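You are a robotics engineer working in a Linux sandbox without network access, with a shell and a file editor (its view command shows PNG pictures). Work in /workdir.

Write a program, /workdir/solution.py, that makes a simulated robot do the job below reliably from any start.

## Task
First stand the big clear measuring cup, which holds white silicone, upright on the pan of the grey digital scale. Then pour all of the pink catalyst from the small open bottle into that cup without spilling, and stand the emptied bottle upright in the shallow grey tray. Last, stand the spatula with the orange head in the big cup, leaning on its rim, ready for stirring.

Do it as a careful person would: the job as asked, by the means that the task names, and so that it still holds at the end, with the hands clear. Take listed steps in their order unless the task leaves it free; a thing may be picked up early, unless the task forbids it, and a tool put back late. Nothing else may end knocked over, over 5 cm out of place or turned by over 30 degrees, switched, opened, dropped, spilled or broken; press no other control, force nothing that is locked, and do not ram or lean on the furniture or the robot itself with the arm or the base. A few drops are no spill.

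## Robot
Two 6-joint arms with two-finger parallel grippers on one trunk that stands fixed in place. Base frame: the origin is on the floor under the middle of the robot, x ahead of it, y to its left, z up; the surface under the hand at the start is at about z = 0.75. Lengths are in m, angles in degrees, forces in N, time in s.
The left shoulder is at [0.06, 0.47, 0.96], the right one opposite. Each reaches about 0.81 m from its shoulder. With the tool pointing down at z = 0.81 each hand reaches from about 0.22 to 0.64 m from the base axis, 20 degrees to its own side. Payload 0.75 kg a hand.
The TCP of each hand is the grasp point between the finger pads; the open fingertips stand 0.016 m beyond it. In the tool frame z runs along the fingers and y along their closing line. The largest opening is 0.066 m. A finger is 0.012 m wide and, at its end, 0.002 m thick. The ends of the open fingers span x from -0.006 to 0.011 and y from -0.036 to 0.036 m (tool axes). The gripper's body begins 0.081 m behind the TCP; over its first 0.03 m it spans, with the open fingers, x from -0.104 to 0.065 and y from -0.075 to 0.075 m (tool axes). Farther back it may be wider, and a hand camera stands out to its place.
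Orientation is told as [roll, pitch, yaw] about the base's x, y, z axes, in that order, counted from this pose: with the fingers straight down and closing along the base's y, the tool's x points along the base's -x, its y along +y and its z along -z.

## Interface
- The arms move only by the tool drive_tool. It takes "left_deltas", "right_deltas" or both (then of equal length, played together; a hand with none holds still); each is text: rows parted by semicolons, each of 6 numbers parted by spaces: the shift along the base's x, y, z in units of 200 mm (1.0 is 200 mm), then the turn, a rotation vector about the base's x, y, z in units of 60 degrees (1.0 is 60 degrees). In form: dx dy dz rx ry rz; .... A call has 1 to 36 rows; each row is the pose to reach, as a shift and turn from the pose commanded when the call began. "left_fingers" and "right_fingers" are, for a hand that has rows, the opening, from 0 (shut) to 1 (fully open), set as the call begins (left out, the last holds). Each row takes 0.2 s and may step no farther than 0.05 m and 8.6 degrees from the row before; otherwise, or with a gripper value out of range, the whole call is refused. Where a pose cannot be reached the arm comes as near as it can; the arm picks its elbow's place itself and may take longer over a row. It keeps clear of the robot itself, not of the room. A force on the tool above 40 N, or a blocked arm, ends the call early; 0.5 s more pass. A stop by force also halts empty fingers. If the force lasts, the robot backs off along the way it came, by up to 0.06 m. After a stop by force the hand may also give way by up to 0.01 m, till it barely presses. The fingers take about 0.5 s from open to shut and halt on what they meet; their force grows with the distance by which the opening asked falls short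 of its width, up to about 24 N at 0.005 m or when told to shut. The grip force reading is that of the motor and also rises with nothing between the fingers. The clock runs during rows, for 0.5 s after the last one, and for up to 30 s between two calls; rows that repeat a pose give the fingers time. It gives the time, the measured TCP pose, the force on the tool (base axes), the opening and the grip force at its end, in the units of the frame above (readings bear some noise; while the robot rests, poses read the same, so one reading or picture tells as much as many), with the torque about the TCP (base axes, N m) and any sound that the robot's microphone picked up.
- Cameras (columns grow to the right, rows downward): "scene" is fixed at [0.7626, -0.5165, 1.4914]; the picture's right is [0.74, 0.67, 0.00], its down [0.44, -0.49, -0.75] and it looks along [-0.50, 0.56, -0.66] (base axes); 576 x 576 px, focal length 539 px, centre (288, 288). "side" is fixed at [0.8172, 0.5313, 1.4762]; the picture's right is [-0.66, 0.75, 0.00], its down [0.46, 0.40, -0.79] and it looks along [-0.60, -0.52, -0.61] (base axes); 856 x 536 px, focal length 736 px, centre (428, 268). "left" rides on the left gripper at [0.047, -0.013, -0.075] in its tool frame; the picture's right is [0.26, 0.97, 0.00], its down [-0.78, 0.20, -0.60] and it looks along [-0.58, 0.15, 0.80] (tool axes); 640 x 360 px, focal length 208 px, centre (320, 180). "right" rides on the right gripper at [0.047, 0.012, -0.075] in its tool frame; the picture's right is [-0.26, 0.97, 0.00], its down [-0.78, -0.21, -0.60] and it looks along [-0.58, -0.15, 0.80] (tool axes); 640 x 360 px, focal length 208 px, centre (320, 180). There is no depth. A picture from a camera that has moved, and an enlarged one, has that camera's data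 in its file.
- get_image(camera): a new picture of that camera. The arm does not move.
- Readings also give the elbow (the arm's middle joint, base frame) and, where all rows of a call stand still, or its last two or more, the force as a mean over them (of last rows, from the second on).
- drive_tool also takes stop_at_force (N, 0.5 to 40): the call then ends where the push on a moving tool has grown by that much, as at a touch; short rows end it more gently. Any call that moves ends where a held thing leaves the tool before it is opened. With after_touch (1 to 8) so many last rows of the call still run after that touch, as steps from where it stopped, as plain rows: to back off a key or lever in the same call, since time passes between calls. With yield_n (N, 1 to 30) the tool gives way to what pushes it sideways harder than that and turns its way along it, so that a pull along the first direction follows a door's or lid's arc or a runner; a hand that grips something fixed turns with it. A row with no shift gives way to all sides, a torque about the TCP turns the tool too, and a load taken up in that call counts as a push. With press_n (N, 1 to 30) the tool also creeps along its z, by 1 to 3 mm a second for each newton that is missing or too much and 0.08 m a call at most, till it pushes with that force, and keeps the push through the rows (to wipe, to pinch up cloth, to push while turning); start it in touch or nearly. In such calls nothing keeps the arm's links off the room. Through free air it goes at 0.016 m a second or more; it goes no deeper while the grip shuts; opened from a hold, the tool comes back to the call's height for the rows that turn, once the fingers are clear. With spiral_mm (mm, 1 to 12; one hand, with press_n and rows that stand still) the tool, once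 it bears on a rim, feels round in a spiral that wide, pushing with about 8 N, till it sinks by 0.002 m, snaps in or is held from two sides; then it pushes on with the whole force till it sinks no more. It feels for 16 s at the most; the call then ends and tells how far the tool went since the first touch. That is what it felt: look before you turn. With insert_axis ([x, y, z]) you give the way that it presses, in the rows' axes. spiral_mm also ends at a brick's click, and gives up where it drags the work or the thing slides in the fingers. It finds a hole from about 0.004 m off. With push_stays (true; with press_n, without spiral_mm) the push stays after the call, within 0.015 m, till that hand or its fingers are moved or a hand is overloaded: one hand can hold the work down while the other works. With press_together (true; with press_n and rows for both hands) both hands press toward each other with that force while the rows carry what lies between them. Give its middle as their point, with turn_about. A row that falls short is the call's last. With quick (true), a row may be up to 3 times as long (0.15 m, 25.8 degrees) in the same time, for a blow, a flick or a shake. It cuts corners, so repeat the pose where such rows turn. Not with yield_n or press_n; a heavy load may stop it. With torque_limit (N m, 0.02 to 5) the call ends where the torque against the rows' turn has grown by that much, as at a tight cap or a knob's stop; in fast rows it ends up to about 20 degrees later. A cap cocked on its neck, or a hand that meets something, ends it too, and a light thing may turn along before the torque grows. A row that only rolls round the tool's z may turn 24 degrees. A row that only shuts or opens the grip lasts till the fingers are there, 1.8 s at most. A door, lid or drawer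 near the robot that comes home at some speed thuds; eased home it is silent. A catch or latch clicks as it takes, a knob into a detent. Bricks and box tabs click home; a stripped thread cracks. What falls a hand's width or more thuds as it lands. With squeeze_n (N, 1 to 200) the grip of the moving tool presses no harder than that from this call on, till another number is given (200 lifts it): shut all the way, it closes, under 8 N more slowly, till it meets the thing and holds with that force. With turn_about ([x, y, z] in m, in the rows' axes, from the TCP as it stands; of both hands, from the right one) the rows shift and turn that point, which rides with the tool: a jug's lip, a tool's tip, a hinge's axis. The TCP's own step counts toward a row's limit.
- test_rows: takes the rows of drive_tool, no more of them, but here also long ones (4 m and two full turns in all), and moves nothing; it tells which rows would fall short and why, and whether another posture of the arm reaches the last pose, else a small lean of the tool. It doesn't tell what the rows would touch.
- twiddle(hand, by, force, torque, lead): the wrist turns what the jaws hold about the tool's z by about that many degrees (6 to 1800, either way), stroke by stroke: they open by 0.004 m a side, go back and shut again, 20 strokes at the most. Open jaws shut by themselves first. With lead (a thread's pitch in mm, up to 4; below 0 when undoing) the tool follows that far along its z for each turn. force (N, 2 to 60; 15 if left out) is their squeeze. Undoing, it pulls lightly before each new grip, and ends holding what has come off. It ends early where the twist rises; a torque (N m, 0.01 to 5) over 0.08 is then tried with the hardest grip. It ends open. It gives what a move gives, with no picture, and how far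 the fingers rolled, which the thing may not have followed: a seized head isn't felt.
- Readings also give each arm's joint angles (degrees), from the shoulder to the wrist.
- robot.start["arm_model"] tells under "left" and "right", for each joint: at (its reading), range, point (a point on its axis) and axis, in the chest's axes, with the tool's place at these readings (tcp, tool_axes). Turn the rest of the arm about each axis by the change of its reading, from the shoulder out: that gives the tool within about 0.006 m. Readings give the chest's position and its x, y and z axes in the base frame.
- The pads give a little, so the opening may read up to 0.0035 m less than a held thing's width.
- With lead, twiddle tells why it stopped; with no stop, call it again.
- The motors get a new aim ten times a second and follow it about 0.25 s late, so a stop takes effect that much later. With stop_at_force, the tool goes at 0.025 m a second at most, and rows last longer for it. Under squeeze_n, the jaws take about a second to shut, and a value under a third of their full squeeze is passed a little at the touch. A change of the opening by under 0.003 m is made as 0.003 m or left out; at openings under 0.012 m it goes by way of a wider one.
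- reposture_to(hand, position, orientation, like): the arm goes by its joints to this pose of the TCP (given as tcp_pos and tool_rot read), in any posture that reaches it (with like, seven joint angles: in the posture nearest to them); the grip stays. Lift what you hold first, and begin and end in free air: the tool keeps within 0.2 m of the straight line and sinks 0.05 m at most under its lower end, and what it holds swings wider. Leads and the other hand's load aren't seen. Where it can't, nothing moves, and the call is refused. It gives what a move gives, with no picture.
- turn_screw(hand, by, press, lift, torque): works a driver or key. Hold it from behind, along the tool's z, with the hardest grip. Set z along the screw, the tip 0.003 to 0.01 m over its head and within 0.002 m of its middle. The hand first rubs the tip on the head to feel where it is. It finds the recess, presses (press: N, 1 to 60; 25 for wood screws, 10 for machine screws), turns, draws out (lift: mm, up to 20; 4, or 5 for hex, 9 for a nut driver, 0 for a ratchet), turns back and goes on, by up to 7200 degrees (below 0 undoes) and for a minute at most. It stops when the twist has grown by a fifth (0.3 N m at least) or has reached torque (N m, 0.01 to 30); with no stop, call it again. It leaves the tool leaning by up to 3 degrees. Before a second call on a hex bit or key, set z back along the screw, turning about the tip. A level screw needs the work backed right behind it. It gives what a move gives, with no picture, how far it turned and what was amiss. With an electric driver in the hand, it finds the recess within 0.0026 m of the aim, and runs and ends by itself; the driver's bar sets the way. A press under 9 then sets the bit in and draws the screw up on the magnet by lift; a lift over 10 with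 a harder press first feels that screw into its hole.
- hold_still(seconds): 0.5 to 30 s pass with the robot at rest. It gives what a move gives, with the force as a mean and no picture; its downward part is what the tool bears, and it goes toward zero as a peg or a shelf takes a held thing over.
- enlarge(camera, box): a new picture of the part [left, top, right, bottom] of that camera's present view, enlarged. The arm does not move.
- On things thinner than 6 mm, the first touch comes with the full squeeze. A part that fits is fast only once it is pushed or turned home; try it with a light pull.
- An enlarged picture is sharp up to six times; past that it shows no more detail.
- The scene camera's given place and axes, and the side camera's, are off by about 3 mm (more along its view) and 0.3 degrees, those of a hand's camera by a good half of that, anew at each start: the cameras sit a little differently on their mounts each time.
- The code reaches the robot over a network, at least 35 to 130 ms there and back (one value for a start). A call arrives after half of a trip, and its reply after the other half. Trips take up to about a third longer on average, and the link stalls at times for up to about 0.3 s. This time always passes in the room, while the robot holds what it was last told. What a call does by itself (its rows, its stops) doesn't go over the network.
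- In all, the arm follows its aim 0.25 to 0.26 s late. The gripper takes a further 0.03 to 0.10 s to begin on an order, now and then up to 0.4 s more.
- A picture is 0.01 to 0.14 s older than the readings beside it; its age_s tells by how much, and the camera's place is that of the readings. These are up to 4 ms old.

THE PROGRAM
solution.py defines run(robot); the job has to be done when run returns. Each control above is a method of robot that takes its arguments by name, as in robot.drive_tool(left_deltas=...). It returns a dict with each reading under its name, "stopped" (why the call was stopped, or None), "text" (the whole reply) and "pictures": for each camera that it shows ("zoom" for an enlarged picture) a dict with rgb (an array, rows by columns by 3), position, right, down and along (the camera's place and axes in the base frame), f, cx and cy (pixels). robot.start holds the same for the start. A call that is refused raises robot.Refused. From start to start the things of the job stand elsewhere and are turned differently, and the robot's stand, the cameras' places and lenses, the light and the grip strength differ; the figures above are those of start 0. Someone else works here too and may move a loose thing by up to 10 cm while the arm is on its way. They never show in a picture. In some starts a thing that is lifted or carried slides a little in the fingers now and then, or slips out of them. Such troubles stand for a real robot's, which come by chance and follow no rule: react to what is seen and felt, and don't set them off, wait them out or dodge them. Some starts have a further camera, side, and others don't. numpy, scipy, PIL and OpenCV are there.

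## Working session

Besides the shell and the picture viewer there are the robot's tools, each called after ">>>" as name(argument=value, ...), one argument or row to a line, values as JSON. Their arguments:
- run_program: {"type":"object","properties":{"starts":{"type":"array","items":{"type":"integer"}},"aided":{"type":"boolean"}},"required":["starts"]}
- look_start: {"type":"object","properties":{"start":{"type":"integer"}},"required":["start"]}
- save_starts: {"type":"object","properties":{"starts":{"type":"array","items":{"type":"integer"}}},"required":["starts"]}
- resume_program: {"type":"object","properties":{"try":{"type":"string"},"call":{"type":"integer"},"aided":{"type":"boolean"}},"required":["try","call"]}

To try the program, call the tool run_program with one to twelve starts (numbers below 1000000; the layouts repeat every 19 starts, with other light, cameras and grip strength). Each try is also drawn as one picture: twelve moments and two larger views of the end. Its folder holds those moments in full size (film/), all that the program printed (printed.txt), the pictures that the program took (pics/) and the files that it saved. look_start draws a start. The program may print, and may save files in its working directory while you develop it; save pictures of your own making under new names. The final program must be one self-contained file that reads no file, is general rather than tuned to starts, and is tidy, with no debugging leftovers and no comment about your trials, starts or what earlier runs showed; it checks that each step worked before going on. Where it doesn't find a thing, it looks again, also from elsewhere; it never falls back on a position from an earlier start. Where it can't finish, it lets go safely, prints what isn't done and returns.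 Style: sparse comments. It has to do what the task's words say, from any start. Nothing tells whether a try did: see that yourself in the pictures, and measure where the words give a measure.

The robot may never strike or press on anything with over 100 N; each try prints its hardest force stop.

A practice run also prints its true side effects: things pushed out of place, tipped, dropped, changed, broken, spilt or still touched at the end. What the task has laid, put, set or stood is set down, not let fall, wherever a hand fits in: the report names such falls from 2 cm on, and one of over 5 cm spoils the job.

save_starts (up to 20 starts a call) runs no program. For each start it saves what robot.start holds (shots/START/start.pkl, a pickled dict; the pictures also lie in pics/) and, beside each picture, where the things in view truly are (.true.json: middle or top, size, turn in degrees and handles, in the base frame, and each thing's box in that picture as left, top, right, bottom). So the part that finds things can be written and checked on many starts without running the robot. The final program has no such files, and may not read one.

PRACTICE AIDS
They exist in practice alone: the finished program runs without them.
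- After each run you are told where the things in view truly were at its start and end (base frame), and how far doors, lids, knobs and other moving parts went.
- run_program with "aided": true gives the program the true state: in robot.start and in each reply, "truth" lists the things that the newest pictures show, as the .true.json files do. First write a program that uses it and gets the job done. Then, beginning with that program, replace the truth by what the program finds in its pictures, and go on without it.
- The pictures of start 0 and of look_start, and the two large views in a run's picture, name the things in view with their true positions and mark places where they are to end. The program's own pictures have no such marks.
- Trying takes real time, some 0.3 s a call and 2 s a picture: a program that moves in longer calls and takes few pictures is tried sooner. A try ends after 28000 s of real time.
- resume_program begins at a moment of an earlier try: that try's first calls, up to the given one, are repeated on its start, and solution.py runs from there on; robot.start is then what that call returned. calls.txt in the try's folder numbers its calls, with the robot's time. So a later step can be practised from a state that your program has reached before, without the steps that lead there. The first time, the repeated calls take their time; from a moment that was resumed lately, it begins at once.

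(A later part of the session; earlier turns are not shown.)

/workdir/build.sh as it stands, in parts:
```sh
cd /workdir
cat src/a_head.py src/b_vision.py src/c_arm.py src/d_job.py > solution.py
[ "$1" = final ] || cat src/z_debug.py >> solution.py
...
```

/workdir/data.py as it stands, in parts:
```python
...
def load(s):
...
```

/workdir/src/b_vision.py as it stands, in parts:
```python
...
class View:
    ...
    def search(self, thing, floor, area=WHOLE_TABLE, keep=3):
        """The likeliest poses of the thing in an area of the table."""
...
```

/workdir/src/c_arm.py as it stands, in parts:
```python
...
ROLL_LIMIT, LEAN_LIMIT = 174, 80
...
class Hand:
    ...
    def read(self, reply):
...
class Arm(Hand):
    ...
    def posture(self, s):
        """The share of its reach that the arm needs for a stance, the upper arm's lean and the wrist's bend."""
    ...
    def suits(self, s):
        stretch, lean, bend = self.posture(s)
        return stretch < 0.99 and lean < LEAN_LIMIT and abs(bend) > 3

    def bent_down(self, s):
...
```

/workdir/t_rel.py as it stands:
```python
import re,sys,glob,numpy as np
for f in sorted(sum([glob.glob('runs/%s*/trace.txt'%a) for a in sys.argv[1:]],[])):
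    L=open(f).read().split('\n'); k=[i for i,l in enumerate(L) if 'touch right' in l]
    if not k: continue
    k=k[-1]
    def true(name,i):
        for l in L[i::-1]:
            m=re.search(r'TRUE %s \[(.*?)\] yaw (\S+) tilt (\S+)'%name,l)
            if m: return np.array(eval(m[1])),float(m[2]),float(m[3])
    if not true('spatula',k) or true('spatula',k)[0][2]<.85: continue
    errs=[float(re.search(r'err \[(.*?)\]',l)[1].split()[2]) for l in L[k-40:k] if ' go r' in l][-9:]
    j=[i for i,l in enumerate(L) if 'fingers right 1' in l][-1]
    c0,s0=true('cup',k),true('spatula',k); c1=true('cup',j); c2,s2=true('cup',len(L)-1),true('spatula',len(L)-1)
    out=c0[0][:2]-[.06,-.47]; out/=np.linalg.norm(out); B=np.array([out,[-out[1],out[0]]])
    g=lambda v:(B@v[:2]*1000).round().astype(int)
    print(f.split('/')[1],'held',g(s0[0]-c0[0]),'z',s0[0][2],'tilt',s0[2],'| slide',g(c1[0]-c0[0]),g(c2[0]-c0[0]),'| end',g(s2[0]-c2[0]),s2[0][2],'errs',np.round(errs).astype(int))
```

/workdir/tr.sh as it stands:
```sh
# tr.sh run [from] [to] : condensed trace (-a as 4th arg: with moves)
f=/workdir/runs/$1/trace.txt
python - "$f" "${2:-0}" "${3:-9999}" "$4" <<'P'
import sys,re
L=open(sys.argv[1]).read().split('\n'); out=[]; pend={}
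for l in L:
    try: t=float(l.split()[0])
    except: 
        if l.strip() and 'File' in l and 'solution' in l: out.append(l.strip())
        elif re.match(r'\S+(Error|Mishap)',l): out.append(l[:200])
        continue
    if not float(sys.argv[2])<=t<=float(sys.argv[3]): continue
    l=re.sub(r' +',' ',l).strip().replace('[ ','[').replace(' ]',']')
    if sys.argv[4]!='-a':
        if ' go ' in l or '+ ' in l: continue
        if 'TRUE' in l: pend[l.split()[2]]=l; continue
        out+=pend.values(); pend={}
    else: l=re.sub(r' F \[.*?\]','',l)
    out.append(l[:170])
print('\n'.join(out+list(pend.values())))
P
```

>>> run_program(
  starts=[107,69],
  aided=true,
)

```text
start 107: the program ran to its end; ended at 214 s after 138 calls; force stops 3, the hardest at 40 N; side effects: none; picture: runs/041_start107/film.png
truly, at the start (base frame, m): big measuring cup middle [0.374, 0.285, 0.811], turned -124.0 degrees; scale pan top [0.492, 0.1, 0.775], turned -88.0 degrees; catalyst bottle middle [0.534, -0.045, 0.804], turned -112.0 degrees; drying tray middle [0.381, -0.092, 0.761], turned -177.0 degrees; mixing spatula middle [0.532, -0.301, 0.754], turned -127.0 degrees; scale tare key middle [0.401, 0.053, 0.772], slid to -0.0 (shut 0.0, open 0.002); scale power key middle [0.401, 0.147, 0.772], slid to -0.0 (shut 0.0, open 0.002); digital scale middle [0.47, 0.1, 0.762], turned -90.0 degrees
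truly, at the end (base frame, m): big measuring cup middle [0.374, 0.285, 0.811], turned -124.0 degrees; scale pan top [0.492, 0.1, 0.775], turned -88.0 degrees; catalyst bottle middle [0.534, -0.045, 0.804], turned -112.0 degrees; drying tray middle [0.381, -0.092, 0.761], turned -177.0 degrees; mixing spatula middle [0.532, -0.301, 0.754], turned -127.0 degrees; silicone can cap middle [0.71, -0.236, 0.92], turned -82.0 degrees; can of silicone middle [0.715, -0.268, 0.843], turned -82.0 degrees; catalyst bottle cap middle [0.68, -0.14, 0.757], turned -90.0 degrees; small measuring cup middle [0.68, -0.425, 0.788], turned -70.0 degrees; wooden mixing stick middle [0.801, -0.398, 0.827], turned 102.0 degrees; wooden mixing stick middle [0.784, -0.435, 0.827], turned -164.0 degrees; scale power key middle [0.401, 0.147, 0.772], slid to -0.0 (shut 0.0, open 0.002); scale tare key middle [0.401, 0.053, 0.772], slid to -0.0 (shut 0.0, open 0.002); wooden mixing stick middle [0.836, -0.415, 0.827], turned 18.0 degrees; wooden mixing stick middle [0.819, -0.452, 0.827], turned -79.0 degrees
truly, parts that move: scale tare key slides from 0 (shut) to 2 (open) mm: -0 at the start, -0 to -0 on the way, -0 at the end; scale power key slides from 0 (shut) to 2 (open) mm: -0 at the start, -0 to -0 on the way, -0 at the end
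[0.30590961 0.29991147]
0.99 [(0.56, 44, 90), (0.575, 32, 90), (0.59, 29, 86), (0.6, 28, 84), (0.575, 32, 90), (0.59, 29, 86)]
0.975 [(0.56, 44, 90), (0.575, 38, 88), (0.59, 'stopped in row 3 (right hand): the force', 36), (0.6, 'stopped in row 4 (right hand): the force', 38), (0.575, 38, 88), (0.59, 'stopped in row 4 (right hand): the force', 36)]
0.96 [(0.56, 45, 90), (0.575, 45, 86), (0.59, 45, 82), (0.6, 45, 78), (0.575, 45, 85), (0.59, 45, 82)]

start 69: the program ran to its end; ended at 223 s after 154 calls; force stops 3, the hardest at 40 N; side effects: none; picture: runs/041_start69/film.png
truly, at the start (base frame, m): big measuring cup middle [0.374, 0.285, 0.811], turned -124.0 degrees; scale pan top [0.492, 0.1, 0.775], turned -88.0 degrees; catalyst bottle middle [0.534, -0.045, 0.804], turned -112.0 degrees; drying tray middle [0.381, -0.092, 0.761], turned -177.0 degrees; mixing spatula middle [0.532, -0.301, 0.754], turned -127.0 degrees; scale power key middle [0.401, 0.147, 0.772], slid to -0.0 (shut 0.0, open 0.002); scale tare key middle [0.401, 0.053, 0.772], slid to -0.0 (shut 0.0, open 0.002); digital scale middle [0.47, 0.1, 0.762], turned -90.0 degrees
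truly, at the end (base frame, m): big measuring cup middle [0.374, 0.285, 0.811], turned -124.0 degrees; scale pan top [0.492, 0.1, 0.775], turned -88.0 degrees; catalyst bottle middle [0.534, -0.045, 0.804], turned -112.0 degrees; drying tray middle [0.381, -0.092, 0.761], turned -177.0 degrees; mixing spatula middle [0.532, -0.301, 0.754], turned -127.0 degrees; silicone can cap middle [0.71, -0.236, 0.92], turned -82.0 degrees; can of silicone middle [0.715, -0.268, 0.843], turned -82.0 degrees; catalyst bottle cap middle [0.68, -0.14, 0.757], turned -90.0 degrees; small measuring cup middle [0.68, -0.425, 0.788], turned -70.0 degrees; wooden mixing stick middle [0.801, -0.398, 0.827], turned 102.0 degrees; wooden mixing stick middle [0.784, -0.435, 0.827], turned -164.0 degrees; scale power key middle [0.401, 0.147, 0.772], slid to -0.0 (shut 0.0, open 0.002); scale tare key middle [0.401, 0.053, 0.772], slid to -0.0 (shut 0.0, open 0.002); wooden mixing stick middle [0.836, -0.415, 0.827], turned 18.0 degrees; wooden mixing stick middle [0.819, -0.452, 0.827], turned -79.0 degrees
truly, parts that move: scale power key slides from 0 (shut) to 2 (open) mm: -0 at the start, -0 to -0 on the way, -0 at the end; scale tare key slides from 0 (shut) to 2 (open) mm: -0 at the start, -0 to -0 on the way, -0 at the end
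[0.30590145 0.29994735]
0.99 [(0.56, 44, 90), (0.575, 'stopped in row 2 (right hand): the force', 34), (0.59, 30, 86), (0.6, 'stopped in row 2 (right hand): the force', 31), (0.575, 32, 90), (0.59, 29, 86)]
0.975 [(0.56, 44, 90), (0.575, 40, 88), (0.59, 'stopped in row 4 (right hand): the force', 37), (0.6, 38, 82), (0.575, 39, 88), (0.59, 39, 84)]
0.96 [(0.56, 45, 90), (0.575, 44, 86), (0.59, 45, 82), (0.6, 44, 80), (0.575, 45, 85), (0.59, 45, 82)]
```

```bash
cd /workdir && python - <<'EOF'
p='src/c_arm.py'; s=open(p).read()
old='''        stretch, lean, bend = self.posture(s)
        return stretch < 0.99 and lean < LEAN_LIMIT and abs(bend) > 3
'''
new='''        """A nearly straight elbow makes friction read as a large force, so it is kept for the table's level."""
        stretch, lean, bend = self.posture(s)
        return stretch < np.interp(s[2], [0.8, 0.9], [0.99, 0.96]) and lean < LEAN_LIMIT and abs(bend) > 3
'''
assert old in s
open(p,'w').write(s.replace(old,new))
EOF
sh build.sh; rm -rf src_042; cp -r src src_042
```

```text
1188 solution.py
```

>>> run_program(
  starts=[107,69,81,109,110,111,112,113],
  aided=true,
)

```text
start 107: the program ran to its end; ended at 400 s after 293 calls; force stops 2, the hardest at 40 N; side effects: none; picture: runs/042_start107/film.png
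truly, at the start (base frame, m): big measuring cup middle [0.374, 0.285, 0.811], turned -124.0 degrees; scale pan top [0.492, 0.1, 0.775], turned -88.0 degrees; catalyst bottle middle [0.534, -0.045, 0.804], turned -112.0 degrees; drying tray middle [0.381, -0.092, 0.761], turned -177.0 degrees; mixing spatula middle [0.532, -0.301, 0.754], turned -127.0 degrees; scale tare key middle [0.401, 0.053, 0.772], slid to -0.0 (shut 0.0, open 0.002); scale power key middle [0.401, 0.147, 0.772], slid to -0.0 (shut 0.0, open 0.002); digital scale middle [0.47, 0.1, 0.762], turned -90.0 degrees
truly, at the end (base frame, m): big measuring cup middle [0.496, 0.094, 0.836], turned -129.0 degrees; scale pan top [0.492, 0.1, 0.775], turned -88.0 degrees; catalyst bottle middle [0.383, -0.085, 0.808], turned -107.0 degrees; drying tray middle [0.382, -0.091, 0.761], turned -177.0 degrees; mixing spatula middle [0.5, 0.12, 0.874], turned -97.0 degrees; hot glue stick middle [0.38, -0.575, 0.755], turned -15.0 degrees; hot glue stick middle [0.37, -0.605, 0.755], turned -2.0 degrees; used stick with cured rubber on it middle [0.5, -0.6, 0.751], turned -78.0 degrees; scale power key middle [0.401, 0.147, 0.772], slid to -0.0 (shut 0.0, open 0.002)
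truly, parts that move: scale tare key slides from 0 (shut) to 2 (open) mm: -0 at the start, -0 to -0 on the way, -0 at the end; scale power key slides from 0 (shut) to 2 (open) mm: -0 at the start, -0 to -0 on the way, -0 at the end
t 399.6 real 1161 pics 83 done 4 ['130.1 MISHAP stopped in row 4 (right hand): the held thing l', '138.4 MISHAP stopped in row 4 (right hand): the force on the', '147.3 MISHAP stopped in row 3 (right hand): the force on the']

start 69: the program ran to its end; ended at 326 s after 242 calls; force stops 0; side effects: none; picture: runs/042_start69/film.png
truly, at the start (base frame, m): big measuring cup middle [0.374, 0.285, 0.811], turned -124.0 degrees; scale pan top [0.492, 0.1, 0.775], turned -88.0 degrees; catalyst bottle middle [0.534, -0.045, 0.804], turned -112.0 degrees; drying tray middle [0.381, -0.092, 0.761], turned -177.0 degrees; mixing spatula middle [0.532, -0.301, 0.754], turned -127.0 degrees; scale power key middle [0.401, 0.147, 0.772], slid to -0.0 (shut 0.0, open 0.002); scale tare key middle [0.401, 0.053, 0.772], slid to -0.0 (shut 0.0, open 0.002); digital scale middle [0.47, 0.1, 0.762], turned -90.0 degrees
truly, at the end (base frame, m): big measuring cup middle [0.497, 0.094, 0.836], turned -121.0 degrees; scale pan top [0.492, 0.1, 0.775], turned -88.0 degrees; catalyst bottle middle [0.383, -0.091, 0.808], turned -109.0 degrees; drying tray middle [0.382, -0.09, 0.761], turned -177.0 degrees; mixing spatula middle [0.498, 0.12, 0.874], turned -93.0 degrees; hot glue stick middle [0.38, -0.575, 0.755], turned -15.0 degrees; hot glue stick middle [0.37, -0.605, 0.755], turned -2.0 degrees; used stick with cured rubber on it middle [0.5, -0.6, 0.751], turned -78.0 degrees; scale power key middle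 [0.401, 0.147, 0.772], slid to -0.0 (shut 0.0, open 0.002)
truly, parts that move: scale power key slides from 0 (shut) to 2 (open) mm: -0 at the start, -0 to -0 on the way, -0 at the end; scale tare key slides from 0 (shut) to 2 (open) mm: -0 at the start, -0 to -0 on the way, -0 at the end
t 325.0 real 1079 pics 72 done 4 []

start 81: the program ran to its end; ended at 329 s after 245 calls; force stops 0; side effects: none; picture: runs/042_start81/film.png
truly, at the start (base frame, m): big measuring cup middle [0.517, 0.29, 0.811], turned -73.0 degrees; scale pan top [0.492, 0.1, 0.775], turned -88.0 degrees; catalyst bottle middle [0.593, -0.148, 0.804], turned 75.0 degrees; drying tray middle [0.363, -0.112, 0.761], turned -45.0 degrees; mixing spatula middle [0.492, -0.263, 0.754], turned -170.0 degrees; scale power key middle [0.401, 0.147, 0.772], slid to -0.0 (shut 0.0, open 0.002); scale tare key middle [0.401, 0.053, 0.772], slid to -0.0 (shut 0.0, open 0.002); digital scale middle [0.47, 0.1, 0.762], turned -90.0 degrees
truly, at the end (base frame, m): big measuring cup middle [0.493, 0.101, 0.836], turned -85.0 degrees; scale pan top [0.492, 0.1, 0.775], turned -88.0 degrees; catalyst bottle middle [0.367, -0.109, 0.808], turned 100.0 degrees; drying tray middle [0.364, -0.111, 0.761], turned -45.0 degrees; mixing spatula middle [0.517, 0.11, 0.874], turned -158.0 degrees; hot glue stick middle [0.38, -0.575, 0.755], turned -15.0 degrees; hot glue stick middle [0.37, -0.605, 0.755], turned -2.0 degrees; used stick with cured rubber on it middle [0.5, -0.6, 0.751], turned -78.0 degrees; scale power key middle [0.401, 0.147, 0.772], slid to -0.0 (shut 0.0, open 0.002)
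truly, parts that move: scale power key slides from 0 (shut) to 2 (open) mm: -0 at the start, -0 to -0 on the way, -0 at the end; scale tare key slides from 0 (shut) to 2 (open) mm: -0 at the start, -0 to -0 on the way, -0 at the end
t 328.8 real 1137 pics 72 done 4 []

start 109: the program ran to its end; ended at 323 s after 236 calls; force stops 0; side effects: none; picture: runs/042_start109/film.png
truly, at the start (base frame, m): big measuring cup middle [0.396, 0.301, 0.811], turned -17.0 degrees; scale pan top [0.442, 0.1, 0.775], turned -88.0 degrees; catalyst bottle middle [0.533, -0.089, 0.804], turned -126.0 degrees; drying tray middle [0.326, -0.078, 0.761], turned 0.0 degrees; mixing spatula middle [0.478, -0.3, 0.754], turned 129.0 degrees; scale power key middle [0.351, 0.147, 0.772], slid to -0.0 (shut 0.0, open 0.002); scale tare key middle [0.351, 0.053, 0.772], slid to -0.0 (shut 0.0, open 0.002); digital scale middle [0.42, 0.1, 0.762], turned -90.0 degrees
truly, at the end (base frame, m): big measuring cup middle [0.443, 0.095, 0.836], turned -29.0 degrees; scale pan top [0.442, 0.1, 0.775], turned -88.0 degrees; catalyst bottle middle [0.323, -0.076, 0.808], turned -109.0 degrees; drying tray middle [0.327, -0.076, 0.761], turned 0.0 degrees; mixing spatula middle [0.465, 0.109, 0.874], turned -148.0 degrees; hot glue stick middle [0.33, -0.575, 0.755], turned -15.0 degrees; hot glue stick middle [0.32, -0.605, 0.755], turned -2.0 degrees; used stick with cured rubber on it middle [0.45, -0.6, 0.751], turned -78.0 degrees; scale power key middle [0.351, 0.147, 0.772], slid to -0.0 (shut 0.0, open 0.002); silicone can cap middle [0.66, -0.236, 0.92], turned -82.0 degrees; small measuring cup middle [0.63, -0.425, 0.788], turned -70.0 degrees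; glue gun trigger middle [0.36, -0.747, 0.766], turned to -0.0 degrees (shut 0.0, open 20.0)
truly, parts that move: scale power key slides from 0 (shut) to 2 (open) mm: -0 at the start, -0 to -0 on the way, -0 at the end; scale tare key slides from 0 (shut) to 2 (open) mm: -0 at the start, -0 to -0 on the way, -0 at the end; glue gun trigger turns from 0 (shut) to 20 (open) degrees: -0 at the start, -0 to -0 on the way, -0 at the end
t 321.9 real 1073 pics 72 done 4 []

start 110: the program ran to its end; ended at 342 s after 240 calls; force stops 0; side effects: none; picture: runs/042_start110/film.png
truly, at the start (base frame, m): big measuring cup middle [0.432, 0.336, 0.811], turned -102.0 degrees; scale pan top [0.442, 0.05, 0.775], turned -88.0 degrees; catalyst bottle middle [0.471, -0.156, 0.804], turned -107.0 degrees; drying tray middle [0.286, -0.163, 0.761], turned -91.0 degrees; mixing spatula middle [0.481, -0.298, 0.754], turned 8.0 degrees; scale power key middle [0.351, 0.097, 0.772], slid to -0.0 (shut 0.0, open 0.002); scale tare key middle [0.351, 0.003, 0.772], slid to -0.0 (shut 0.0, open 0.002); digital scale middle [0.42, 0.05, 0.762], turned -90.0 degrees
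truly, at the end (base frame, m): big measuring cup middle [0.443, 0.046, 0.836], turned -128.0 degrees; scale pan top [0.442, 0.05, 0.775], turned -88.0 degrees; catalyst bottle middle [0.302, -0.16, 0.808], turned -92.0 degrees; drying tray middle [0.287, -0.161, 0.761], turned -91.0 degrees; mixing spatula middle [0.447, 0.072, 0.874], turned -99.0 degrees; hot glue stick middle [0.33, -0.625, 0.755], turned -15.0 degrees; hot glue stick middle [0.32, -0.655, 0.755], turned -2.0 degrees; used stick with cured rubber on it middle [0.45, -0.65, 0.751], turned -78.0 degrees; silicone can cap middle [0.66, -0.286, 0.92], turned -82.0 degrees; small measuring cup middle [0.63, -0.475, 0.788], turned -70.0 degrees; notebook middle [0.365, 0.735, 0.756], turned 7.0 degrees; can of silicone middle [0.665, -0.318, 0.843], turned -82.0 degrees
truly, parts that move: scale power key slides from 0 (shut) to 2 (open) mm: -0 at the start, -0 to -0 on the way, -0 at the end; scale tare key slides from 0 (shut) to 2 (open) mm: -0 at the start, -0 to -0 on the way, -0 at the end
t 340.4 real 1079 pics 75 done 4 []

start 111: the program ran to its end; ended at 331 s after 244 calls; force stops 0; side effects: none; picture: runs/042_start111/film.png
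truly, at the start (base frame, m): big measuring cup middle [0.306, 0.301, 0.811], turned 13.0 degrees; scale pan top [0.442, 0.1, 0.775], turned -88.0 degrees; catalyst bottle middle [0.574, -0.036, 0.804], turned 147.0 degrees; drying tray middle [0.32, -0.095, 0.761], turned 157.0 degrees; mixing spatula middle [0.332, -0.315, 0.754], turned -75.0 degrees; scale tare key middle [0.351, 0.053, 0.772], slid to -0.0 (shut 0.0, open 0.002); scale power key middle [0.351, 0.147, 0.772], slid to -0.0 (shut 0.0, open 0.002); digital scale middle [0.42, 0.1, 0.762], turned -90.0 degrees
truly, at the end (base frame, m): big measuring cup middle [0.449, 0.094, 0.836], turned 11.0 degrees; scale pan top [0.442, 0.1, 0.775], turned -88.0 degrees; catalyst bottle middle [0.321, -0.095, 0.808], turned 162.0 degrees; drying tray middle [0.322, -0.093, 0.761], turned 157.0 degrees; mixing spatula middle [0.451, 0.12, 0.874], turned -92.0 degrees; hot glue stick middle [0.33, -0.575, 0.755], turned -15.0 degrees; hot glue stick middle [0.32, -0.605, 0.755], turned -2.0 degrees; used stick with cured rubber on it middle [0.45, -0.6, 0.751], turned -78.0 degrees; scale power key middle [0.351, 0.147, 0.772], slid to -0.0 (shut 0.0, open 0.002); silicone can cap middle [0.66, -0.236, 0.92], turned -82.0 degrees; small measuring cup middle [0.63, -0.425, 0.788], turned -70.0 degrees
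truly, parts that move: scale tare key slides from 0 (shut) to 2 (open) mm: -0 at the start, -0 to -0 on the way, -0 at the end; scale power key slides from 0 (shut) to 2 (open) mm: -0 at the start, -0 to -0 on the way, -0 at the end; top steel cabinet drawer slides from 0 (shut) to 315 (open) mm: 0 at the start, 0 to 0 on the way, 0 at the end
t 330.7 real 1017 pics 68 done 4 []

start 112: the program ran to its end; ended at 410 s after 308 calls; force stops 0; side effects: none; picture: runs/042_start112/film.png
truly, at the start (base frame, m): big measuring cup middle [0.315, 0.381, 0.811], turned 43.0 degrees; scale pan top [0.392, 0.1, 0.775], turned -88.0 degrees; catalyst bottle middle [0.491, -0.134, 0.804], turned -101.0 degrees; drying tray middle [0.305, -0.052, 0.761], turned 6.0 degrees; mixing spatula middle [0.436, -0.248, 0.754], turned 23.0 degrees; scale power key middle [0.301, 0.147, 0.772], slid to -0.0 (shut 0.0, open 0.002); scale tare key middle [0.301, 0.053, 0.772], slid to -0.0 (shut 0.0, open 0.002); digital scale middle [0.37, 0.1, 0.762], turned -90.0 degrees; silicone can cap middle [0.61, -0.236, 0.92], turned -82.0 degrees
truly, at the end (base frame, m): big measuring cup middle [0.388, 0.093, 0.836], turned 27.0 degrees; scale pan top [0.392, 0.1, 0.775], turned -88.0 degrees; catalyst bottle middle [0.303, -0.061, 0.808], turned -84.0 degrees; drying tray middle [0.306, -0.05, 0.761], turned 6.0 degrees; mixing spatula middle [0.391, 0.119, 0.874], turned -97.0 degrees; hot glue stick middle [0.28, -0.575, 0.755], turned -15.0 degrees; hot glue stick middle [0.27, -0.605, 0.755], turned -2.0 degrees; used stick with cured rubber on it middle [0.4, -0.6, 0.751], turned -78.0 degrees; silicone can cap middle [0.61, -0.236, 0.92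], turned -82.0 degrees; small measuring cup middle [0.58, -0.425, 0.788], turned -70.0 degrees; scale power key middle [0.301, 0.147, 0.772], slid to -0.0 (shut 0.0, open 0.002); can of silicone middle [0.615, -0.268, 0.843], turned -82.0 degrees; glue gun trigger middle [0.31, -0.747, 0.766], turned to -0.0 degrees (shut 0.0, open 20.0)
truly, parts that move: scale power key slides from 0 (shut) to 2 (open) mm: -0 at the start, -0 to -0 on the way, -0 at the end; scale tare key slides from 0 (shut) to 2 (open) mm: -0 at the start, -0 to -0 on the way, -0 at the end; glue gun trigger turns from 0 (shut) to 20 (open) degrees: -0 at the start, -0 to -0 on the way, -0 at the end
t 409.4 real 1208 pics 92 done 4 ['38.3 cup has slid in the fingers', '76.8 cup has slid in the fingers']

start 113: the program ran to its end; ended at 333 s after 240 calls; force stops 0; side effects: none; picture: runs/042_start113/film.png
truly, at the start (base frame, m): big measuring cup middle [0.433, 0.278, 0.811], turned 108.0 degrees; scale pan top [0.442, 0.1, 0.775], turned -88.0 degrees; catalyst bottle middle [0.562, -0.004, 0.804], turned -70.0 degrees; drying tray middle [0.32, -0.103, 0.761], turned -162.0 degrees; mixing spatula middle [0.362, -0.289, 0.754], turned 179.0 degrees; scale power key middle [0.351, 0.147, 0.772], slid to -0.0 (shut 0.0, open 0.002); scale tare key middle [0.351, 0.053, 0.772], slid to -0.0 (shut 0.0, open 0.002); digital scale middle [0.42, 0.1, 0.762], turned -90.0 degrees
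truly, at the end (base frame, m): big measuring cup middle [0.441, 0.098, 0.836], turned 100.0 degrees; scale pan top [0.442, 0.1, 0.775], turned -88.0 degrees; catalyst bottle middle [0.32, -0.1, 0.808], turned -57.0 degrees; drying tray middle [0.321, -0.102, 0.761], turned -162.0 degrees; mixing spatula middle [0.465, 0.108, 0.875], turned -155.0 degrees; hot glue stick middle [0.33, -0.575, 0.755], turned -15.0 degrees; hot glue stick middle [0.32, -0.605, 0.755], turned -2.0 degrees; used stick with cured rubber on it middle [0.45, -0.6, 0.751], turned -78.0 degrees; scale power key middle [0.351, 0.147, 0.772], slid to -0.0 (shut 0.0, open 0.002); silicone can cap middle [0.66, -0.236, 0.92], turned -82.0 degrees; small measuring cup middle [0.63, -0.425, 0.788], turned -70.0 degrees; glue gun trigger middle [0.36, -0.747, 0.766], turned to -0.0 degrees (shut 0.0, open 20.0)
truly, parts that move: scale power key slides from 0 (shut) to 2 (open) mm: -0 at the start, -0 to -0 on the way, -0 at the end; scale tare key slides from 0 (shut) to 2 (open) mm: -0 at the start, -0 to -0 on the way, -0 at the end; glue gun trigger turns from 0 (shut) to 20 (open) degrees: -0 at the start, -0 to -0 on the way, -0 at the end
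t 331.8 real 1037 pics 67 done 4 []
```

```bash
cd /workdir && python t_rel.py 042; awk '$1>=112 && $1<=200' runs/042_start107/trace.txt | cut -c1-250
```

```text
042_start107 held [21 12] z 0.884 tilt 68.0 | slide [0 0] [0 0] | end [23 11] 0.874 errs [8 8 5 7 4 5 7 9 4]
042_start109 held [ 25 -13] z 0.884 tilt 70.0 | slide [0 0] [0 0] | end [ 24 -12] 0.874 errs [-1  2  1  3  4  5  7  9  3]
042_start110 held [18 13] z 0.884 tilt 70.0 | slide [0 0] [0 0] | end [23 12] 0.874 errs [3 4 3 3 3 5 7 9 3]
042_start111 held [17 12] z 0.884 tilt 70.0 | slide [0 0] [0 0] | end [23 13] 0.874 errs [ 2  4  4  4  5  6  8 10  4]
042_start112 held [16 15] z 0.884 tilt 69.0 | slide [0 0] [0 0] | end [24 10] 0.874 errs [5 5 5 3 3 5 7 8 3]
042_start113 held [ 19 -17] z 0.885 tilt 70.0 | slide [0 0] [0 0] | end [ 21 -16] 0.875 errs [ 5  5  5  5  6  8 10 11  5]
042_start69 held [19 17] z 0.884 tilt 70.0 | slide [0 0] [0 0] | end [21 15] 0.874 errs [ 3  3  3  5  6  8 10 12  6]
042_start81 held [ 17 -20] z 0.887 tilt 68.0 | slide [0 0] [0 0] | end [ 22 -15] 0.874 errs [ 0  1  0  1  1 -3  0  3 -4]
 112.9           cross r dt 1.0 dc [ -1.  -1. -32.  -2.   0.] dp [  1.  -1. -32.] w 0.066 q [ 42  16   0 114   2  -4  -2]
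 114.5         go r [ 0.458 -0.11   0.835 36.     0.   ] err [-3.7 -1.3 17.2] off [-4. -4. 13. -1.  1.] F [3.1, 4.2, 5.8] w 0.066 q [ 42  27   0 117   0 -18   0] #92
 115.6         go r [ 0.458 -0.11   0.835 36.     0.   ] err [-3.7 -2.4 -3.1] off [ 0. -2. -4.  0.  1.] F [-12.1, -8.1, 4.4] w 0.066 q [ 42  29   0 116   0 -18   1] #93
 115.6     fit 40 right bottle 1.06 seen 1.00 [ 0.546 -0.049  0.759] up [-0.1 -1.4] yaw -1
 115.6   learn right [ 0.6 -0.1 -0.4 -1.1  0.3 -0.6] [-0.9  0.9  1.3  3.5  2.3 -0.2]
 115.6     fit 40 right bottle 1.07 seen 1.00 [ 0.537 -0.043  0.753] up [ 0.  -0.7] yaw 0
 115.6   sight bottle [ 0.537 -0.044  0.753]
 117.6         go r [ 0.498 -0.079  0.823 36.     0.   ] err [-9.7  2.5 -6.8] off [ 0. -2. -4.  0.  1.] F [-11.9, -11.0, 4.5] w 0.066 q [ 42  37   0 103   0 -12   0] #95
 118.6         go r [ 0.498 -0.079  0.823 36.     0.   ] err [-0.4 -0.1 -3. ] off [10. -5.  3. -1.  1.] F [-12.0, -9.1, 7.0] w 0.066 q [ 41  37   0 102   0 -13   2] #96
 118.6     fit 41 right bottle 1.25 seen 1.00 [ 0.535 -0.043  0.753] up [ 0.6 -0.8] yaw 0
 118.6   sight bottle [ 0.536 -0.044  0.753]
 121.4         go r [ 0.542 -0.038  0.805 36.     0.   ] err [ 1.6 -1.2 -2.8] off [10. -5.  3. -1.  1.] F [-14.5, -12.7, 5.7] w 0.066 q [41 48  0 85  2 -6  0] #98
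 121.4     fit 42 right empty bottle 1.18 seen 0.95 [ 0.534 -0.043  0.754] up [ 0.5 -0.5] yaw 0
 121.4   sight empty bottle [ 0.535 -0.044  0.754]
 123.7       TRUE bottle [0.536, -0.047, 0.804] yaw -113.0 tilt 0
 123.7   fingers right 0 0.0403
 123.7     fit 43 right empty bottle 1.12 seen 0.84 [0.046 0.001 0.02 ] up [-46.7  -1.3] yaw -122
 125.9       TRUE bottle [0.534, -0.05, 0.804] yaw -113.0 tilt 1
 125.9         go r [ 0.542 -0.038  0.83  36.     0.   ] err [ -0.6  -3.1 -28.1] off [10. -5.  3. -1.  1.] F [9.8, 7.9, -11.5] w 0.0403 q [41 47  0 84  0 -3  1] #102
 127.3       TRUE bottle [0.536, -0.046, 0.833] yaw -113.0 tilt 1
 127.3         go r [ 0.542 -0.038  0.83  36.     0.   ] err [2.5 0.1 0.9] off [10. -2. 31. -3.  2.] F [14.5, 12.0, -11.1] w 0.0403 q [41 44  0 85 -3 -3  5] #103
 127.3     fit 44 right empty bottle 1.19 seen 0.82 [0.045 0.001 0.02 ] up [-46.1  -1.3] yaw -123
 130.1       TRUE bottle [0.538, -0.047, 0.804] yaw -115.0 tilt 2
 130.1   !! drive_tool stopped in row 4 (right hand): the held thing left the tool; the commanded pose is now the measured one {}
 130.1 MISHAP stopped in row 4 (right hand): the held thing left the tool; the commanded pose is now the measured one
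 132.1       TRUE bottle [0.54, -0.046, 0.805] yaw -114.0 tilt 2
 132.1           cross r dt 1.0 dc [ 0.  1. -5.  4. -1.] dp [ 3.  2. -1.] w 0.0145 q [41 41  0 83  0  3  0]
 132.9         go r [ 0.545 -0.037  0.851 36.986  0.   ] err [ 2.5  1.5 13.1] off [ 4. -7. -4.  0.  0.] F [-12.0, -11.8, 11.6] w 0.0145 q [41 41  0 83 -1  3  1] #108
 133.9         go r [ 0.545 -0.037  0.851 36.986  0.   ] err [ 3.2  0.9 12.7] off [  2.  -9. -18.   2.   1.] F [-4.3, -3.8, 19.6] w 0.0145 q [41 41  0 83  0  3  1] #109
 135.0         go r [ 0.545 -0.037  0.851 36.986  0.   ] err [ 4.4  1.4 12.4] off [ -2.  -9. -30.   3.   2.] F [-9.1, -9.4, 25.8] w 0.0145 q [41 41  0 83 -2  2  4] #110
 136.1         go r [ 0.545 -0.037  0.851 36.986  0.   ] err [ 4.1  1.9 12.3] off [ -6. -11. -30.   4.   2.] F [2.6, 1.7, 21.8] w 0.0145 q [41 41  0 83 -4  2  5] #111
 136.1     fit 45 right empty bottle 0.35 seen 0.80 [ 0.058 -0.     0.032] up [-46.6  -0.1] yaw -123
 136.1   held blind
 138.4       TRUE bottle [0.541, -0.044, 0.805] yaw -116.0 tilt 4
 138.4   !! drive_tool stopped in row 4 (right hand): the force on the tool passed its limit at 40 N (the readings are from after the stop); the commanded pose is now the measured one {}
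 138.4 MISHAP stopped in row 4 (right hand): the force on the tool passed its limit at 40 N (the readings are from after the stop); the commanded pose is now the measured one
 139.6         go r [ 0.545 -0.037  0.851 36.986  0.   ] err [ 3.2  4.  10.3] off [ 4. -7. -5.  0.  0.] F [12.1, 11.4, 1.5] w 0.0142 q [41 42  0 82 -1  3  2] #114
 140.6       TRUE bottle [0.539, -0.046, 0.804] yaw -115.0 tilt 2
 140.6         go r [ 0.545 -0.037  0.851 36.986  0.   ] err [2.  1.5 9.9] off [  1. -11. -15.   2.   1.] F [13.4, 11.4, 5.2] w 0.0142 q [41 41  0 83  2  3 -1] #115
 141.7         go r [ 0.545 -0.037  0.851 36.986  0.   ] err [2.  0.1 9.6] off [ -1. -12. -25.   3.   2.] F [13.8, 11.4, 11.3] w 0.0142 q [41 41  0 83  0  3  2] #116
 142.7         go r [ 0.545 -0.037  0.851 36.986  0.   ] err [2.  0.1 9.6] off [ -3. -12. -30.   4.   2.] F [1.3, 0.5, 12.6] w 0.0142 q [41 41  0 83  2  3 -1] #117
 142.7     fit 46 right empty bottle 0.38 seen 0.80 [ 0.056 -0.     0.032] up [-44.5   1.7] yaw -126
 142.7   held blind
 145.1       TRUE bottle [0.542, -0.044, 0.805] yaw -116.0 tilt 4
 145.1           cross r dt 1.0 dc [  0.  -0. -10.  -3.   0.] dp [5. 4. 0.] w 0.0142 q [41 42  0 84  1 -4  0]
 146.2         go r [ 0.545 -0.037  0.823 36.986  0.   ] err [ 7.3  4.  33.9] off [ -3. -12. -30.   4.   2.] F [-11.9, -12.5, 32.1] w 0.0139 q [41 43  0 84  2 -5  0] #121
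 147.3   !! drive_tool stopped in row 3 (right hand): the force on the tool passed its limit at 40 N (the readings are from after the stop); the commanded pose is now the measured one {}
 147.3 MISHAP stopped in row 3 (right hand): the force on the tool passed its limit at 40 N (the readings are from after the stop); the commanded pose is now the measured one
 148.8         go r [ 0.545 -0.037  0.823 36.986  0.   ] err [ 7.3  6.3 34.3] off [ 4. -7. -5.  0.  0.] F [8.0, 8.6, 12.8] w 0.0139 q [41 43  0 84 -1 -5  1] #123
 150.4       TRUE bottle [0.546, -0.039, 0.806] yaw -114.0 tilt 10
 150.4         go r [ 0.545 -0.037  0.815 36.986  0.   ] err [14.9 12.9 42.5] off [  4.  -7. -39.   0.   0.] F [-16.7, -13.0, 33.9] w 0.0139 q [41 45  0 82 -2 -8  2] #124
 151.4         go r [ 0.545 -0.037  0.813 36.986  0.   ] err [15.1 13.1 44.5] off [  4.  -7. -39.   0.   0.] F [-13.8, -12.0, 34.2] w 0.0139 q [41 45  0 82 -2 -8  2] #125
 152.6       TRUE bottle [0.542, -0.044, 0.805] yaw -114.0 tilt 4
 153.6       TRUE bottle [0.539, -0.047, 0.804] yaw -115.0 tilt 1
 153.6           cross r dt 1.0 dc [ 0.  0. 19.  3.  0.] dp [-4. -6. -1.] w 0.0139 q [41 42  0 83 -4  2  4]
 154.4         go r [ 0.545 -0.037  0.892 36.986  0.   ] err [  3.    0.4 -36. ] off [  4.  -7. -39.   0.   0.] F [5.4, 5.1, 4.1] w 0.0139 q [41 42  0 83  0  3  0] #128
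 154.4   touch right 54.3
 156.3   fingers right 1 0.066
 157.3         go r [ 0.545 -0.037  0.91  37.986  0.   ] err [ -2.9  -5.2 -64.9] off [  4.  -7. -39.   0.   0.] F [12.3, 10.7, -9.1] w 0.066 q [41 42  0 83  0  5  0] #130
 158.7         go r [ 0.545 -0.037  0.91  37.986  0.   ] err [-0.2 -0.8 -7.8] off [ 7. -2. 26. -2.  2.] F [0.4, -0.3, -8.4] w 0.066 q [41 37  0 81  0 12  2] #131
 161.0         go r [ 0.521 -0.059  1.06  37.986  0.   ] err [ 5.8  3.8 -4.4] off [ 7. -2. 26. -2.  2.] F [-1.2, -1.1, -9.0] w 0.066 q [41 23  0 74  0 32  2] #132
 163.0         go r [ 0.296 -0.428  1.08  90.     0.   ] err [3.5 1.6 2.3] off [0. 0. 3. 0. 0.] F [12.4, 3.6, 6.7] w 0.066 q [ 10 -21   0 108   0  94   0] #133
 164.4   fingers right 1 0.066
 165.8   fingers right 1 0.066
 165.8     fit 49 scene+ bottle 1.33 seen 1.00 [ 0.536 -0.04   0.75 ] up [0. 0.] yaw 0
 165.8     fit 50 side+ bottle 1.14 seen 1.00 [ 0.541 -0.047  0.75 ] up [0. 0.] yaw 0
 165.8   find bottle [ 0.539 -0.043  0.75 ]
 171.2         go r [ 0.463 -0.111  1.06  36.     0.   ] err [-4.8  0.1 -2.7] off [0. 0. 3. 0. 0.] F [-11.4, -12.0, -3.1] w 0.066 q [ 42   5   0 100   0  23   0] #140
 173.8           cross r dt 1.0 dc [  1.  -0. -33.  -2.   0.] dp [ -0.  -0. -34.] w 0.066 q [ 42  18   0 112   0  -4   1]
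 175.2         go r [ 0.463 -0.111  0.835 36.     0.   ] err [-0.   6.8  7.7] off [ 5. -0.  6. -2.  2.] F [3.3, 2.8, 5.9] w 0.066 q [ 41  29   0 114   0 -18   1] #143
 175.2     fit 51 right bottle 1.17 seen 1.00 [ 0.542 -0.045  0.752] up [ 0.3 -0.8] yaw -0
 175.2   learn right [ 0.7 -0.1 -0.4 -1.1  0.3 -0.8] [-1.1  1.1  1.2  4.   2.5 -0.1]
 175.2     fit 51 right bottle 1.17 seen 1.00 [ 0.54  -0.044  0.751] up [ 0.4 -0.6] yaw -0
 175.2   sight bottle [ 0.541 -0.045  0.751]
 177.2         go r [ 0.502 -0.079  0.821 36.     0.   ] err [-6.3  4.8  0.5] off [ 5. -0.  6. -2.  2.] F [-12.6, -9.7, 5.3] w 0.066 q [ 41  37   0 102   0 -14   2] #145
 178.3         go r [ 0.502 -0.079  0.821 36.     0.   ] err [ 0.   0.6 -0.5] off [11. -5.  5. -1.  2.] F [-12.4, -10.9, 4.1] w 0.066 q [ 41  38   0 101   1 -13   1] #146
 178.3     fit 52 right bottle 1.21 seen 1.00 [ 0.539 -0.044  0.752] up [ 0.4 -0.7] yaw -0
 178.3   sight bottle [ 0.539 -0.045  0.752]
 181.0         go r [ 0.545 -0.04   0.804 36.     0.   ] err [ 2.6 -0.4 -0.6] off [11. -5.  5. -1.  2.] F [-15.3, -13.1, 4.7] w 0.066 q [41 48  0 84  4 -5 -2] #148
 181.0     fit 53 right empty bottle 1.22 seen 0.93 [ 0.538 -0.045  0.752] up [ 0.6 -0.3] yaw -0
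 181.0   sight empty bottle [ 0.539 -0.045  0.752]
 183.1   fingers right 0 0.0399
 183.1     fit 54 right empty bottle 1.19 seen 0.83 [0.048 0.001 0.022] up [-46.6  -0.6] yaw -123
 185.1       TRUE bottle [0.538, -0.051, 0.807] yaw -115.0 tilt 1
 185.1         go r [ 0.545 -0.04   0.832 36.     0.   ] err [ -0.1  -1.7 -24.8] off [11. -5.  5. -1.  2.] F [15.4, 13.6, -11.5] w 0.0399 q [41 47  0 84 -4 -3  6] #152
 186.6       TRUE bottle [0.54, -0.049, 0.83] yaw -115.0 tilt 1
 186.6         go r [ 0.545 -0.04   0.832 36.     0.   ] err [ 1.5  0.  -1.9] off [11. -3. 30. -3.  2.] F [15.6, 14.0, -9.7] w 0.0399 q [41 45  0 84 -3 -3  5] #153
 186.6     fit 55 right empty bottle 1.17 seen 0.81 [0.048 0.    0.021] up [-46.5  -0.5] yaw -123
 188.8       TRUE bottle [0.538, -0.052, 0.86] yaw -115.0 tilt 2
 189.7       TRUE bottle [0.536, -0.055, 0.869] yaw -115.0 tilt 1
 189.7           cross r dt 0.9 dc [-0. -2. 14.  3.  0.] dp [-3. -4.  8.] w 0.0399 q [40 39  0 85  4  3 -3]
 192.3       TRUE bottle [0.54, -0.068, 0.994] yaw -117.0 tilt 1
 192.3         go r [ 0.54  -0.064  1.    36.     0.   ] err [ 5.8  4.9 -5.7] off [11. -3. 30. -3.  2.] F [-0.4, -0.4, -12.0] w 0.0399 q [40 27  0 80  0 20  2] #157
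 192.3     fit 56 right empty bottle 1.24 seen 0.81 [0.048 0.    0.021] up [-46.5  -0.5] yaw -123
 192.3     fit 57 scene+ cup 0.67 seen 0.96 [0.495 0.103 0.777] up [0. 0.] yaw -0
 192.3   still cup True
 197.9       TRUE bottle [0.512, 0.108, 1.021] yaw -103.0 tilt 21
 197.9         go r [ 0.511  0.117  1.009 16.     0.   ] err [ 4.6  0.6 16.5] off [11. -3. 30. -3.  2.] F [-18.3, -21.9, -1.9] w 0.0399 q [51 45  0 55  0  5  2] #160
 199.2       TRUE bottle [0.508, 0.109, 1.014] yaw -102.0 tilt 21
 199.2         go r [ 0.511  0.117  1.009 16.     0.   ] err [1.1 1.7 9.3] off [ 7. -4. 13. -2.  2.] F [4.2, 4.3, 3.5] w 0.0399 q [52 46  0 56  2  4  0] #161
 199.2     fit 58 right empty bottle 1.24 seen 0.83 [0.048 0.    0.021] up [-46.5  -0.3] yaw -123
```

```bash
cd /workdir && sh tr.sh 042_start112 25 125 | cut -c1-200
```

```text
26.5 fit 10 left cup 0.72 seen 0.90 [0.318 0.384 0.756] up [0. 0.5] yaw 0
26.5 learn left [0.5 -0.2 0.2 -1.5 -1.5 0.] [1.3 -1.7 -1.5 -0.5 0.8 0.7]
26.5 fit 10 left cup 0.72 seen 0.90 [0.317 0.381 0.753] up [0.1 0.6] yaw 0
26.5 sight cup [0.317 0.382 0.753]
27.9 fit 11 left cup 0.72 seen 0.86 [0.316 0.383 0.754] up [0.5 0.4] yaw 0
27.9 sight cup [0.317 0.383 0.754]
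32.4 fit 12 left cup 0.51 seen 0.77 [0.317 0.386 0.755] up [0.1 0.4] yaw 0
32.4 sight cup [0.317 0.387 0.755]
34.4 TRUE cup [0.315, 0.387, 0.811] yaw 49.0 tilt 1
34.4 fingers left 0 0.0037
34.4 fit 13 left cup 0.69 seen 0.67 [0.01 0.034 0.092] up [-0.8 4.5] yaw 71
34.4 held cup [9.6 -3.6 2.6] turn [0.5 0.8 -0.1]
36.3 TRUE cup [0.31, 0.388, 0.83] yaw 48.0 tilt 2
36.3 fit 14 left cup 0.68 seen 0.68 [0.01 0.034 0.092] up [-1.1 3.7] yaw 71
38.3 TRUE cup [0.311, 0.387, 0.832] yaw 47.0 tilt 2
38.3 fit 15 left cup 0.78 seen 0.66 [0.008 0.033 0.118] up [0.9 3.7] yaw 71
38.3 held cup [-1.9 -0.9 26.3] turn [0. -2. -0.1]
38.3 MISHAP the cup has slid in the fingers
48.0 TRUE cup [0.319, 0.374, 0.811] yaw 46.0 tilt 0
49.0 touch left 3.0
51.4 fingers left 0.6 0.0397
58.2 fingers left 0.6 0.0397
58.2 find cup [0.32 0.372 0.75]
64.9 fit 20 left cup 0.72 seen 0.91 [0.32 0.374 0.754] up [0.4 0.7] yaw 0
64.9 learn left [0.4 -0.3 0.4 -1.4 -1.6 0.1] [1.6 -2.3 -2. -0.8 1. 0.9]
64.9 fit 20 left cup 0.73 seen 0.91 [0.32 0.374 0.753] up [0.4 0.6] yaw 0
64.9 sight cup [0.32 0.375 0.753]
66.4 fit 21 left cup 0.70 seen 0.90 [0.319 0.375 0.755] up [-0.2 0.6] yaw 0
66.4 sight cup [0.319 0.376 0.755]
70.8 fit 22 left cup 0.51 seen 0.75 [0.32 0.379 0.754] up [0.1 0.1] yaw 0
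70.8 sight cup [0.321 0.38 0.754]
72.8 TRUE cup [0.318, 0.38, 0.812] yaw 52.0 tilt 1
72.8 fingers left 0 0.0034
72.8 fit 23 left cup 0.67 seen 0.69 [0.012 0.034 0.093] up [-1.6 4.3] yaw 70
72.8 held cup [11.7 -3.4 4.] turn [0.3 1.7 -0.1]
74.7 TRUE cup [0.312, 0.382, 0.829] yaw 51.0 tilt 2
74.7 fit 24 left cup 0.61 seen 0.71 [0.012 0.035 0.093] up [-1.6 3.4] yaw 70
76.8 TRUE cup [0.315, 0.38, 0.831] yaw 51.0 tilt 3
76.8 fit 25 left cup 0.74 seen 0.66 [0.008 0.034 0.122] up [-0.1 4.] yaw 70
76.8 held cup [-3.6 -1. 28.9] turn [0.6 -1.5 0.]
76.8 MISHAP the cup has slid in the fingers
86.4 TRUE cup [0.322, 0.369, 0.811] yaw 50.0 tilt 0
88.3 touch left 0.5
90.3 TRUE cup [0.327, 0.368, 0.811] yaw 51.0 tilt 0
90.3 fingers left 0.6 0.0394
97.1 fingers left 0.6 0.0394
97.1 find cup [0.328 0.366 0.75]
104.2 fit 30 left cup 0.74 seen 0.91 [0.328 0.367 0.752] up [0.3 0.5] yaw 0
104.2 learn left [0.3 -0.3 0.4 -1.4 -1.6 0.1] [1.8 -2.6 -2.3 -0.9 1.1 1.1]
104.2 fit 30 left cup 0.74 seen 0.91 [0.328 0.367 0.752] up [0.3 0.5] yaw 0
104.2 sight cup [0.328 0.367 0.752]
106.6 fit 31 left cup 0.73 seen 0.84 [0.328 0.369 0.753] up [0.6 0.3] yaw 0
106.6 sight cup [0.329 0.369 0.753]
109.0 fit 32 left cup 0.48 seen 0.77 [0.329 0.372 0.754] up [0. 0.2] yaw 0
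109.0 sight cup [0.329 0.372 0.754]
111.1 TRUE cup [0.326, 0.373, 0.811] yaw 57.0 tilt 0
111.1 fingers left 0 0.0026
111.1 fit 33 left cup 0.61 seen 0.63 [0.005 0.036 0.092] up [0.1 3.7] yaw 69
111.1 held cup [5.1 -1.5 1.9] turn [-0.3 -0.1 -0.1]
113.0 TRUE cup [0.317, 0.376, 0.826] yaw 56.0 tilt 3
113.0 fit 34 left cup 0.60 seen 0.68 [0.006 0.036 0.093] up [-0.2 3.1] yaw 69
115.0 TRUE cup [0.318, 0.377, 0.864] yaw 56.0 tilt 3
115.0 fit 35 left cup 0.66 seen 0.66 [0.007 0.033 0.089] up [-1. 3.8] yaw 69
115.0 held cup [1.3 -2.7 -4.6] turn [0.7 0.8 0.]
115.0 still scale True
122.8 TRUE cup [0.384, 0.095, 0.87] yaw 27.0 tilt 1
122.8 fit 37 left cup 0.59 seen 0.66 [0.005 0.033 0.091] up [0.9 4.2] yaw 69
122.8 fit 38 left scale 0.63 seen 0.64 [0.395 0.102 0.752] up [-0.2 0.2] yaw 1
122.8 sight scale [0.395 0.102 0.752]
125.0 TRUE cup [0.385, 0.093, 0.861] yaw 27.0 tilt 0
```

```bash
cd /workdir && python - <<'EOF'
import re,glob,pickle,numpy as np
out=[]
for f in sorted(glob.glob('runs/0[2-4]*/trace.txt')):
    L=open(f).read().split('\n')
    for i,l in enumerate(L):
        m=re.search(r'fingers left 0 (\S+)',l)
        if m:
            fits=[]
            for k in L[i:i+60]:
                mm=re.search(r'fit \d+ left cup (\S+) seen \S+ \[(.*?)\]',k)
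                if mm: fits.append(np.array(mm[2].split(),float))
                if 'fingers left 0.6' in k: break
            if len(fits)>1: out.append((f.split('/')[1],float(m[1]),fits[0][0]*1000,(max(x[2] for x in fits[:4])-fits[0][2])*1000))
a=np.array([o[1:] for o in out]); print(len(a))
for lo,hi in((0,3),(3,6),(6,9),(9,20)):
    k=(abs(a[:,1])>=lo)&(abs(a[:,1])<hi); print(lo,hi,k.sum(),(a[k,2]>10).sum(), a[k,0].mean())
for o in out:
    if o[3]>8 or abs(o[2])>8.5: print(o)
print()
for f in sorted(glob.glob('runs/0[2-4]*/trace.txt')):
    for l in open(f):
        if '!!' in l and 'left the tool' in l:
            t=float(l.split()[0]); tr=pickle.load(open(f.replace('trace.txt','track.pkl'),'rb')) if glob.glob(f.replace('trace.txt','track.pkl')) else []
            k=[i for i,x in enumerate(tr) if abs(x[0]-t)<.06]
            if k: print(f.split('/')[1],t,[[round(w[2],4) for w in x[3]] for x in tr[k[0]:k[0]+3]])
EOF
```

```text
76
0 3 9 1 0.003244444444444444
3 6 23 2 0.0033695652173913056
6 9 24 1 0.0032416666666666666
9 20 20 2 0.003275
('023_start39', 0.0038, np.float64(10.0), np.float64(1.0000000000000009))
('023_start46', 0.0036, np.float64(9.0), np.float64(1.0000000000000009))
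('023_start49', 0.0029, np.float64(12.0), np.float64(9.999999999999995))
('030_start57', 0.0023, np.float64(9.0), np.float64(3.0000000000000027))
('030_start63', 0.004, np.float64(9.0), np.float64(2.0000000000000018))
('030_start68', 0.0029, np.float64(9.0), np.float64(1.0000000000000009))
('030_start69', 0.0031, np.float64(11.0), np.float64(0.0))
('035_start69', 0.0031, np.float64(12.0), np.float64(0.0))
('036_start79', 0.0034, np.float64(11.0), np.float64(2.0000000000000018))
('036_start81', 0.0037, np.float64(6.0), np.float64(35.0))
('037_start83', 0.0031, np.float64(11.0), np.float64(2.0000000000000018))
('037_start84', 0.0028, np.float64(15.0), np.float64(1.0000000000000009))
('037_start84', 0.0039, np.float64(12.0), np.float64(0.0))
('037_start84', 0.0025, np.float64(12.0), np.float64(2.0000000000000018))
('037_start84', 0.0036, np.float64(12.0), np.float64(1.0000000000000009))
('038_start84', 0.0031, np.float64(11.0), np.float64(1.0000000000000009))
('038_start90', 0.003, np.float64(3.0), np.float64(12.999999999999998))
('039_start99', 0.0029, np.float64(5.0), np.float64(11.00000000000001))
('040_start102', 0.0036, np.float64(10.0), np.float64(1.0000000000000009))
('040_start103', 0.0036, np.float64(10.0), np.float64(2.0000000000000018))
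('042_start107', 0.004, np.float64(2.0), np.float64(16.0))
('042_start112', 0.0037, np.float64(10.0), np.float64(25.999999999999996))
('042_start112', 0.0034, np.float64(12.0), np.float64(28.999999999999996))
('042_start69', 0.0031, np.float64(12.0), np.float64(1.0000000000000009))

023_start49 141.6 [[0.0396, 0.0392], [0.0396, 0.0], [0.0396, 0.0659]]
035_start70 241.2 [[0.0395, 0.0135], [0.0395, 0.0], [0.0395, 0.04]]
037_start76 38.3 [[0.0027, 0.066], [0.0, 0.066], [0.0399, 0.066]]
037_start81 251.5 [[0.0398, 0.0135], [0.0398, 0.0], [0.0398, 0.04]]
037_start81 289.9 [[0.0398, 0.0135], [0.0398, 0.0], [0.0398, 0.04]]
039_start97 325.2 [[0.0398, 0.0149], [0.0398, 0.0], [0.0398, 0.04]]
039_start99 339.2 [[0.0397, 0.0134], [0.0397, 0.0], [0.0397, 0.0399]]
040_start107 285.1 [[0.0396, 0.0132], [0.0396, 0.0], [0.0396, 0.0399]]
042_start107 130.1 [[0.0396, 0.0403], [0.0396, 0.0145], [0.0396, 0.0145]]
```

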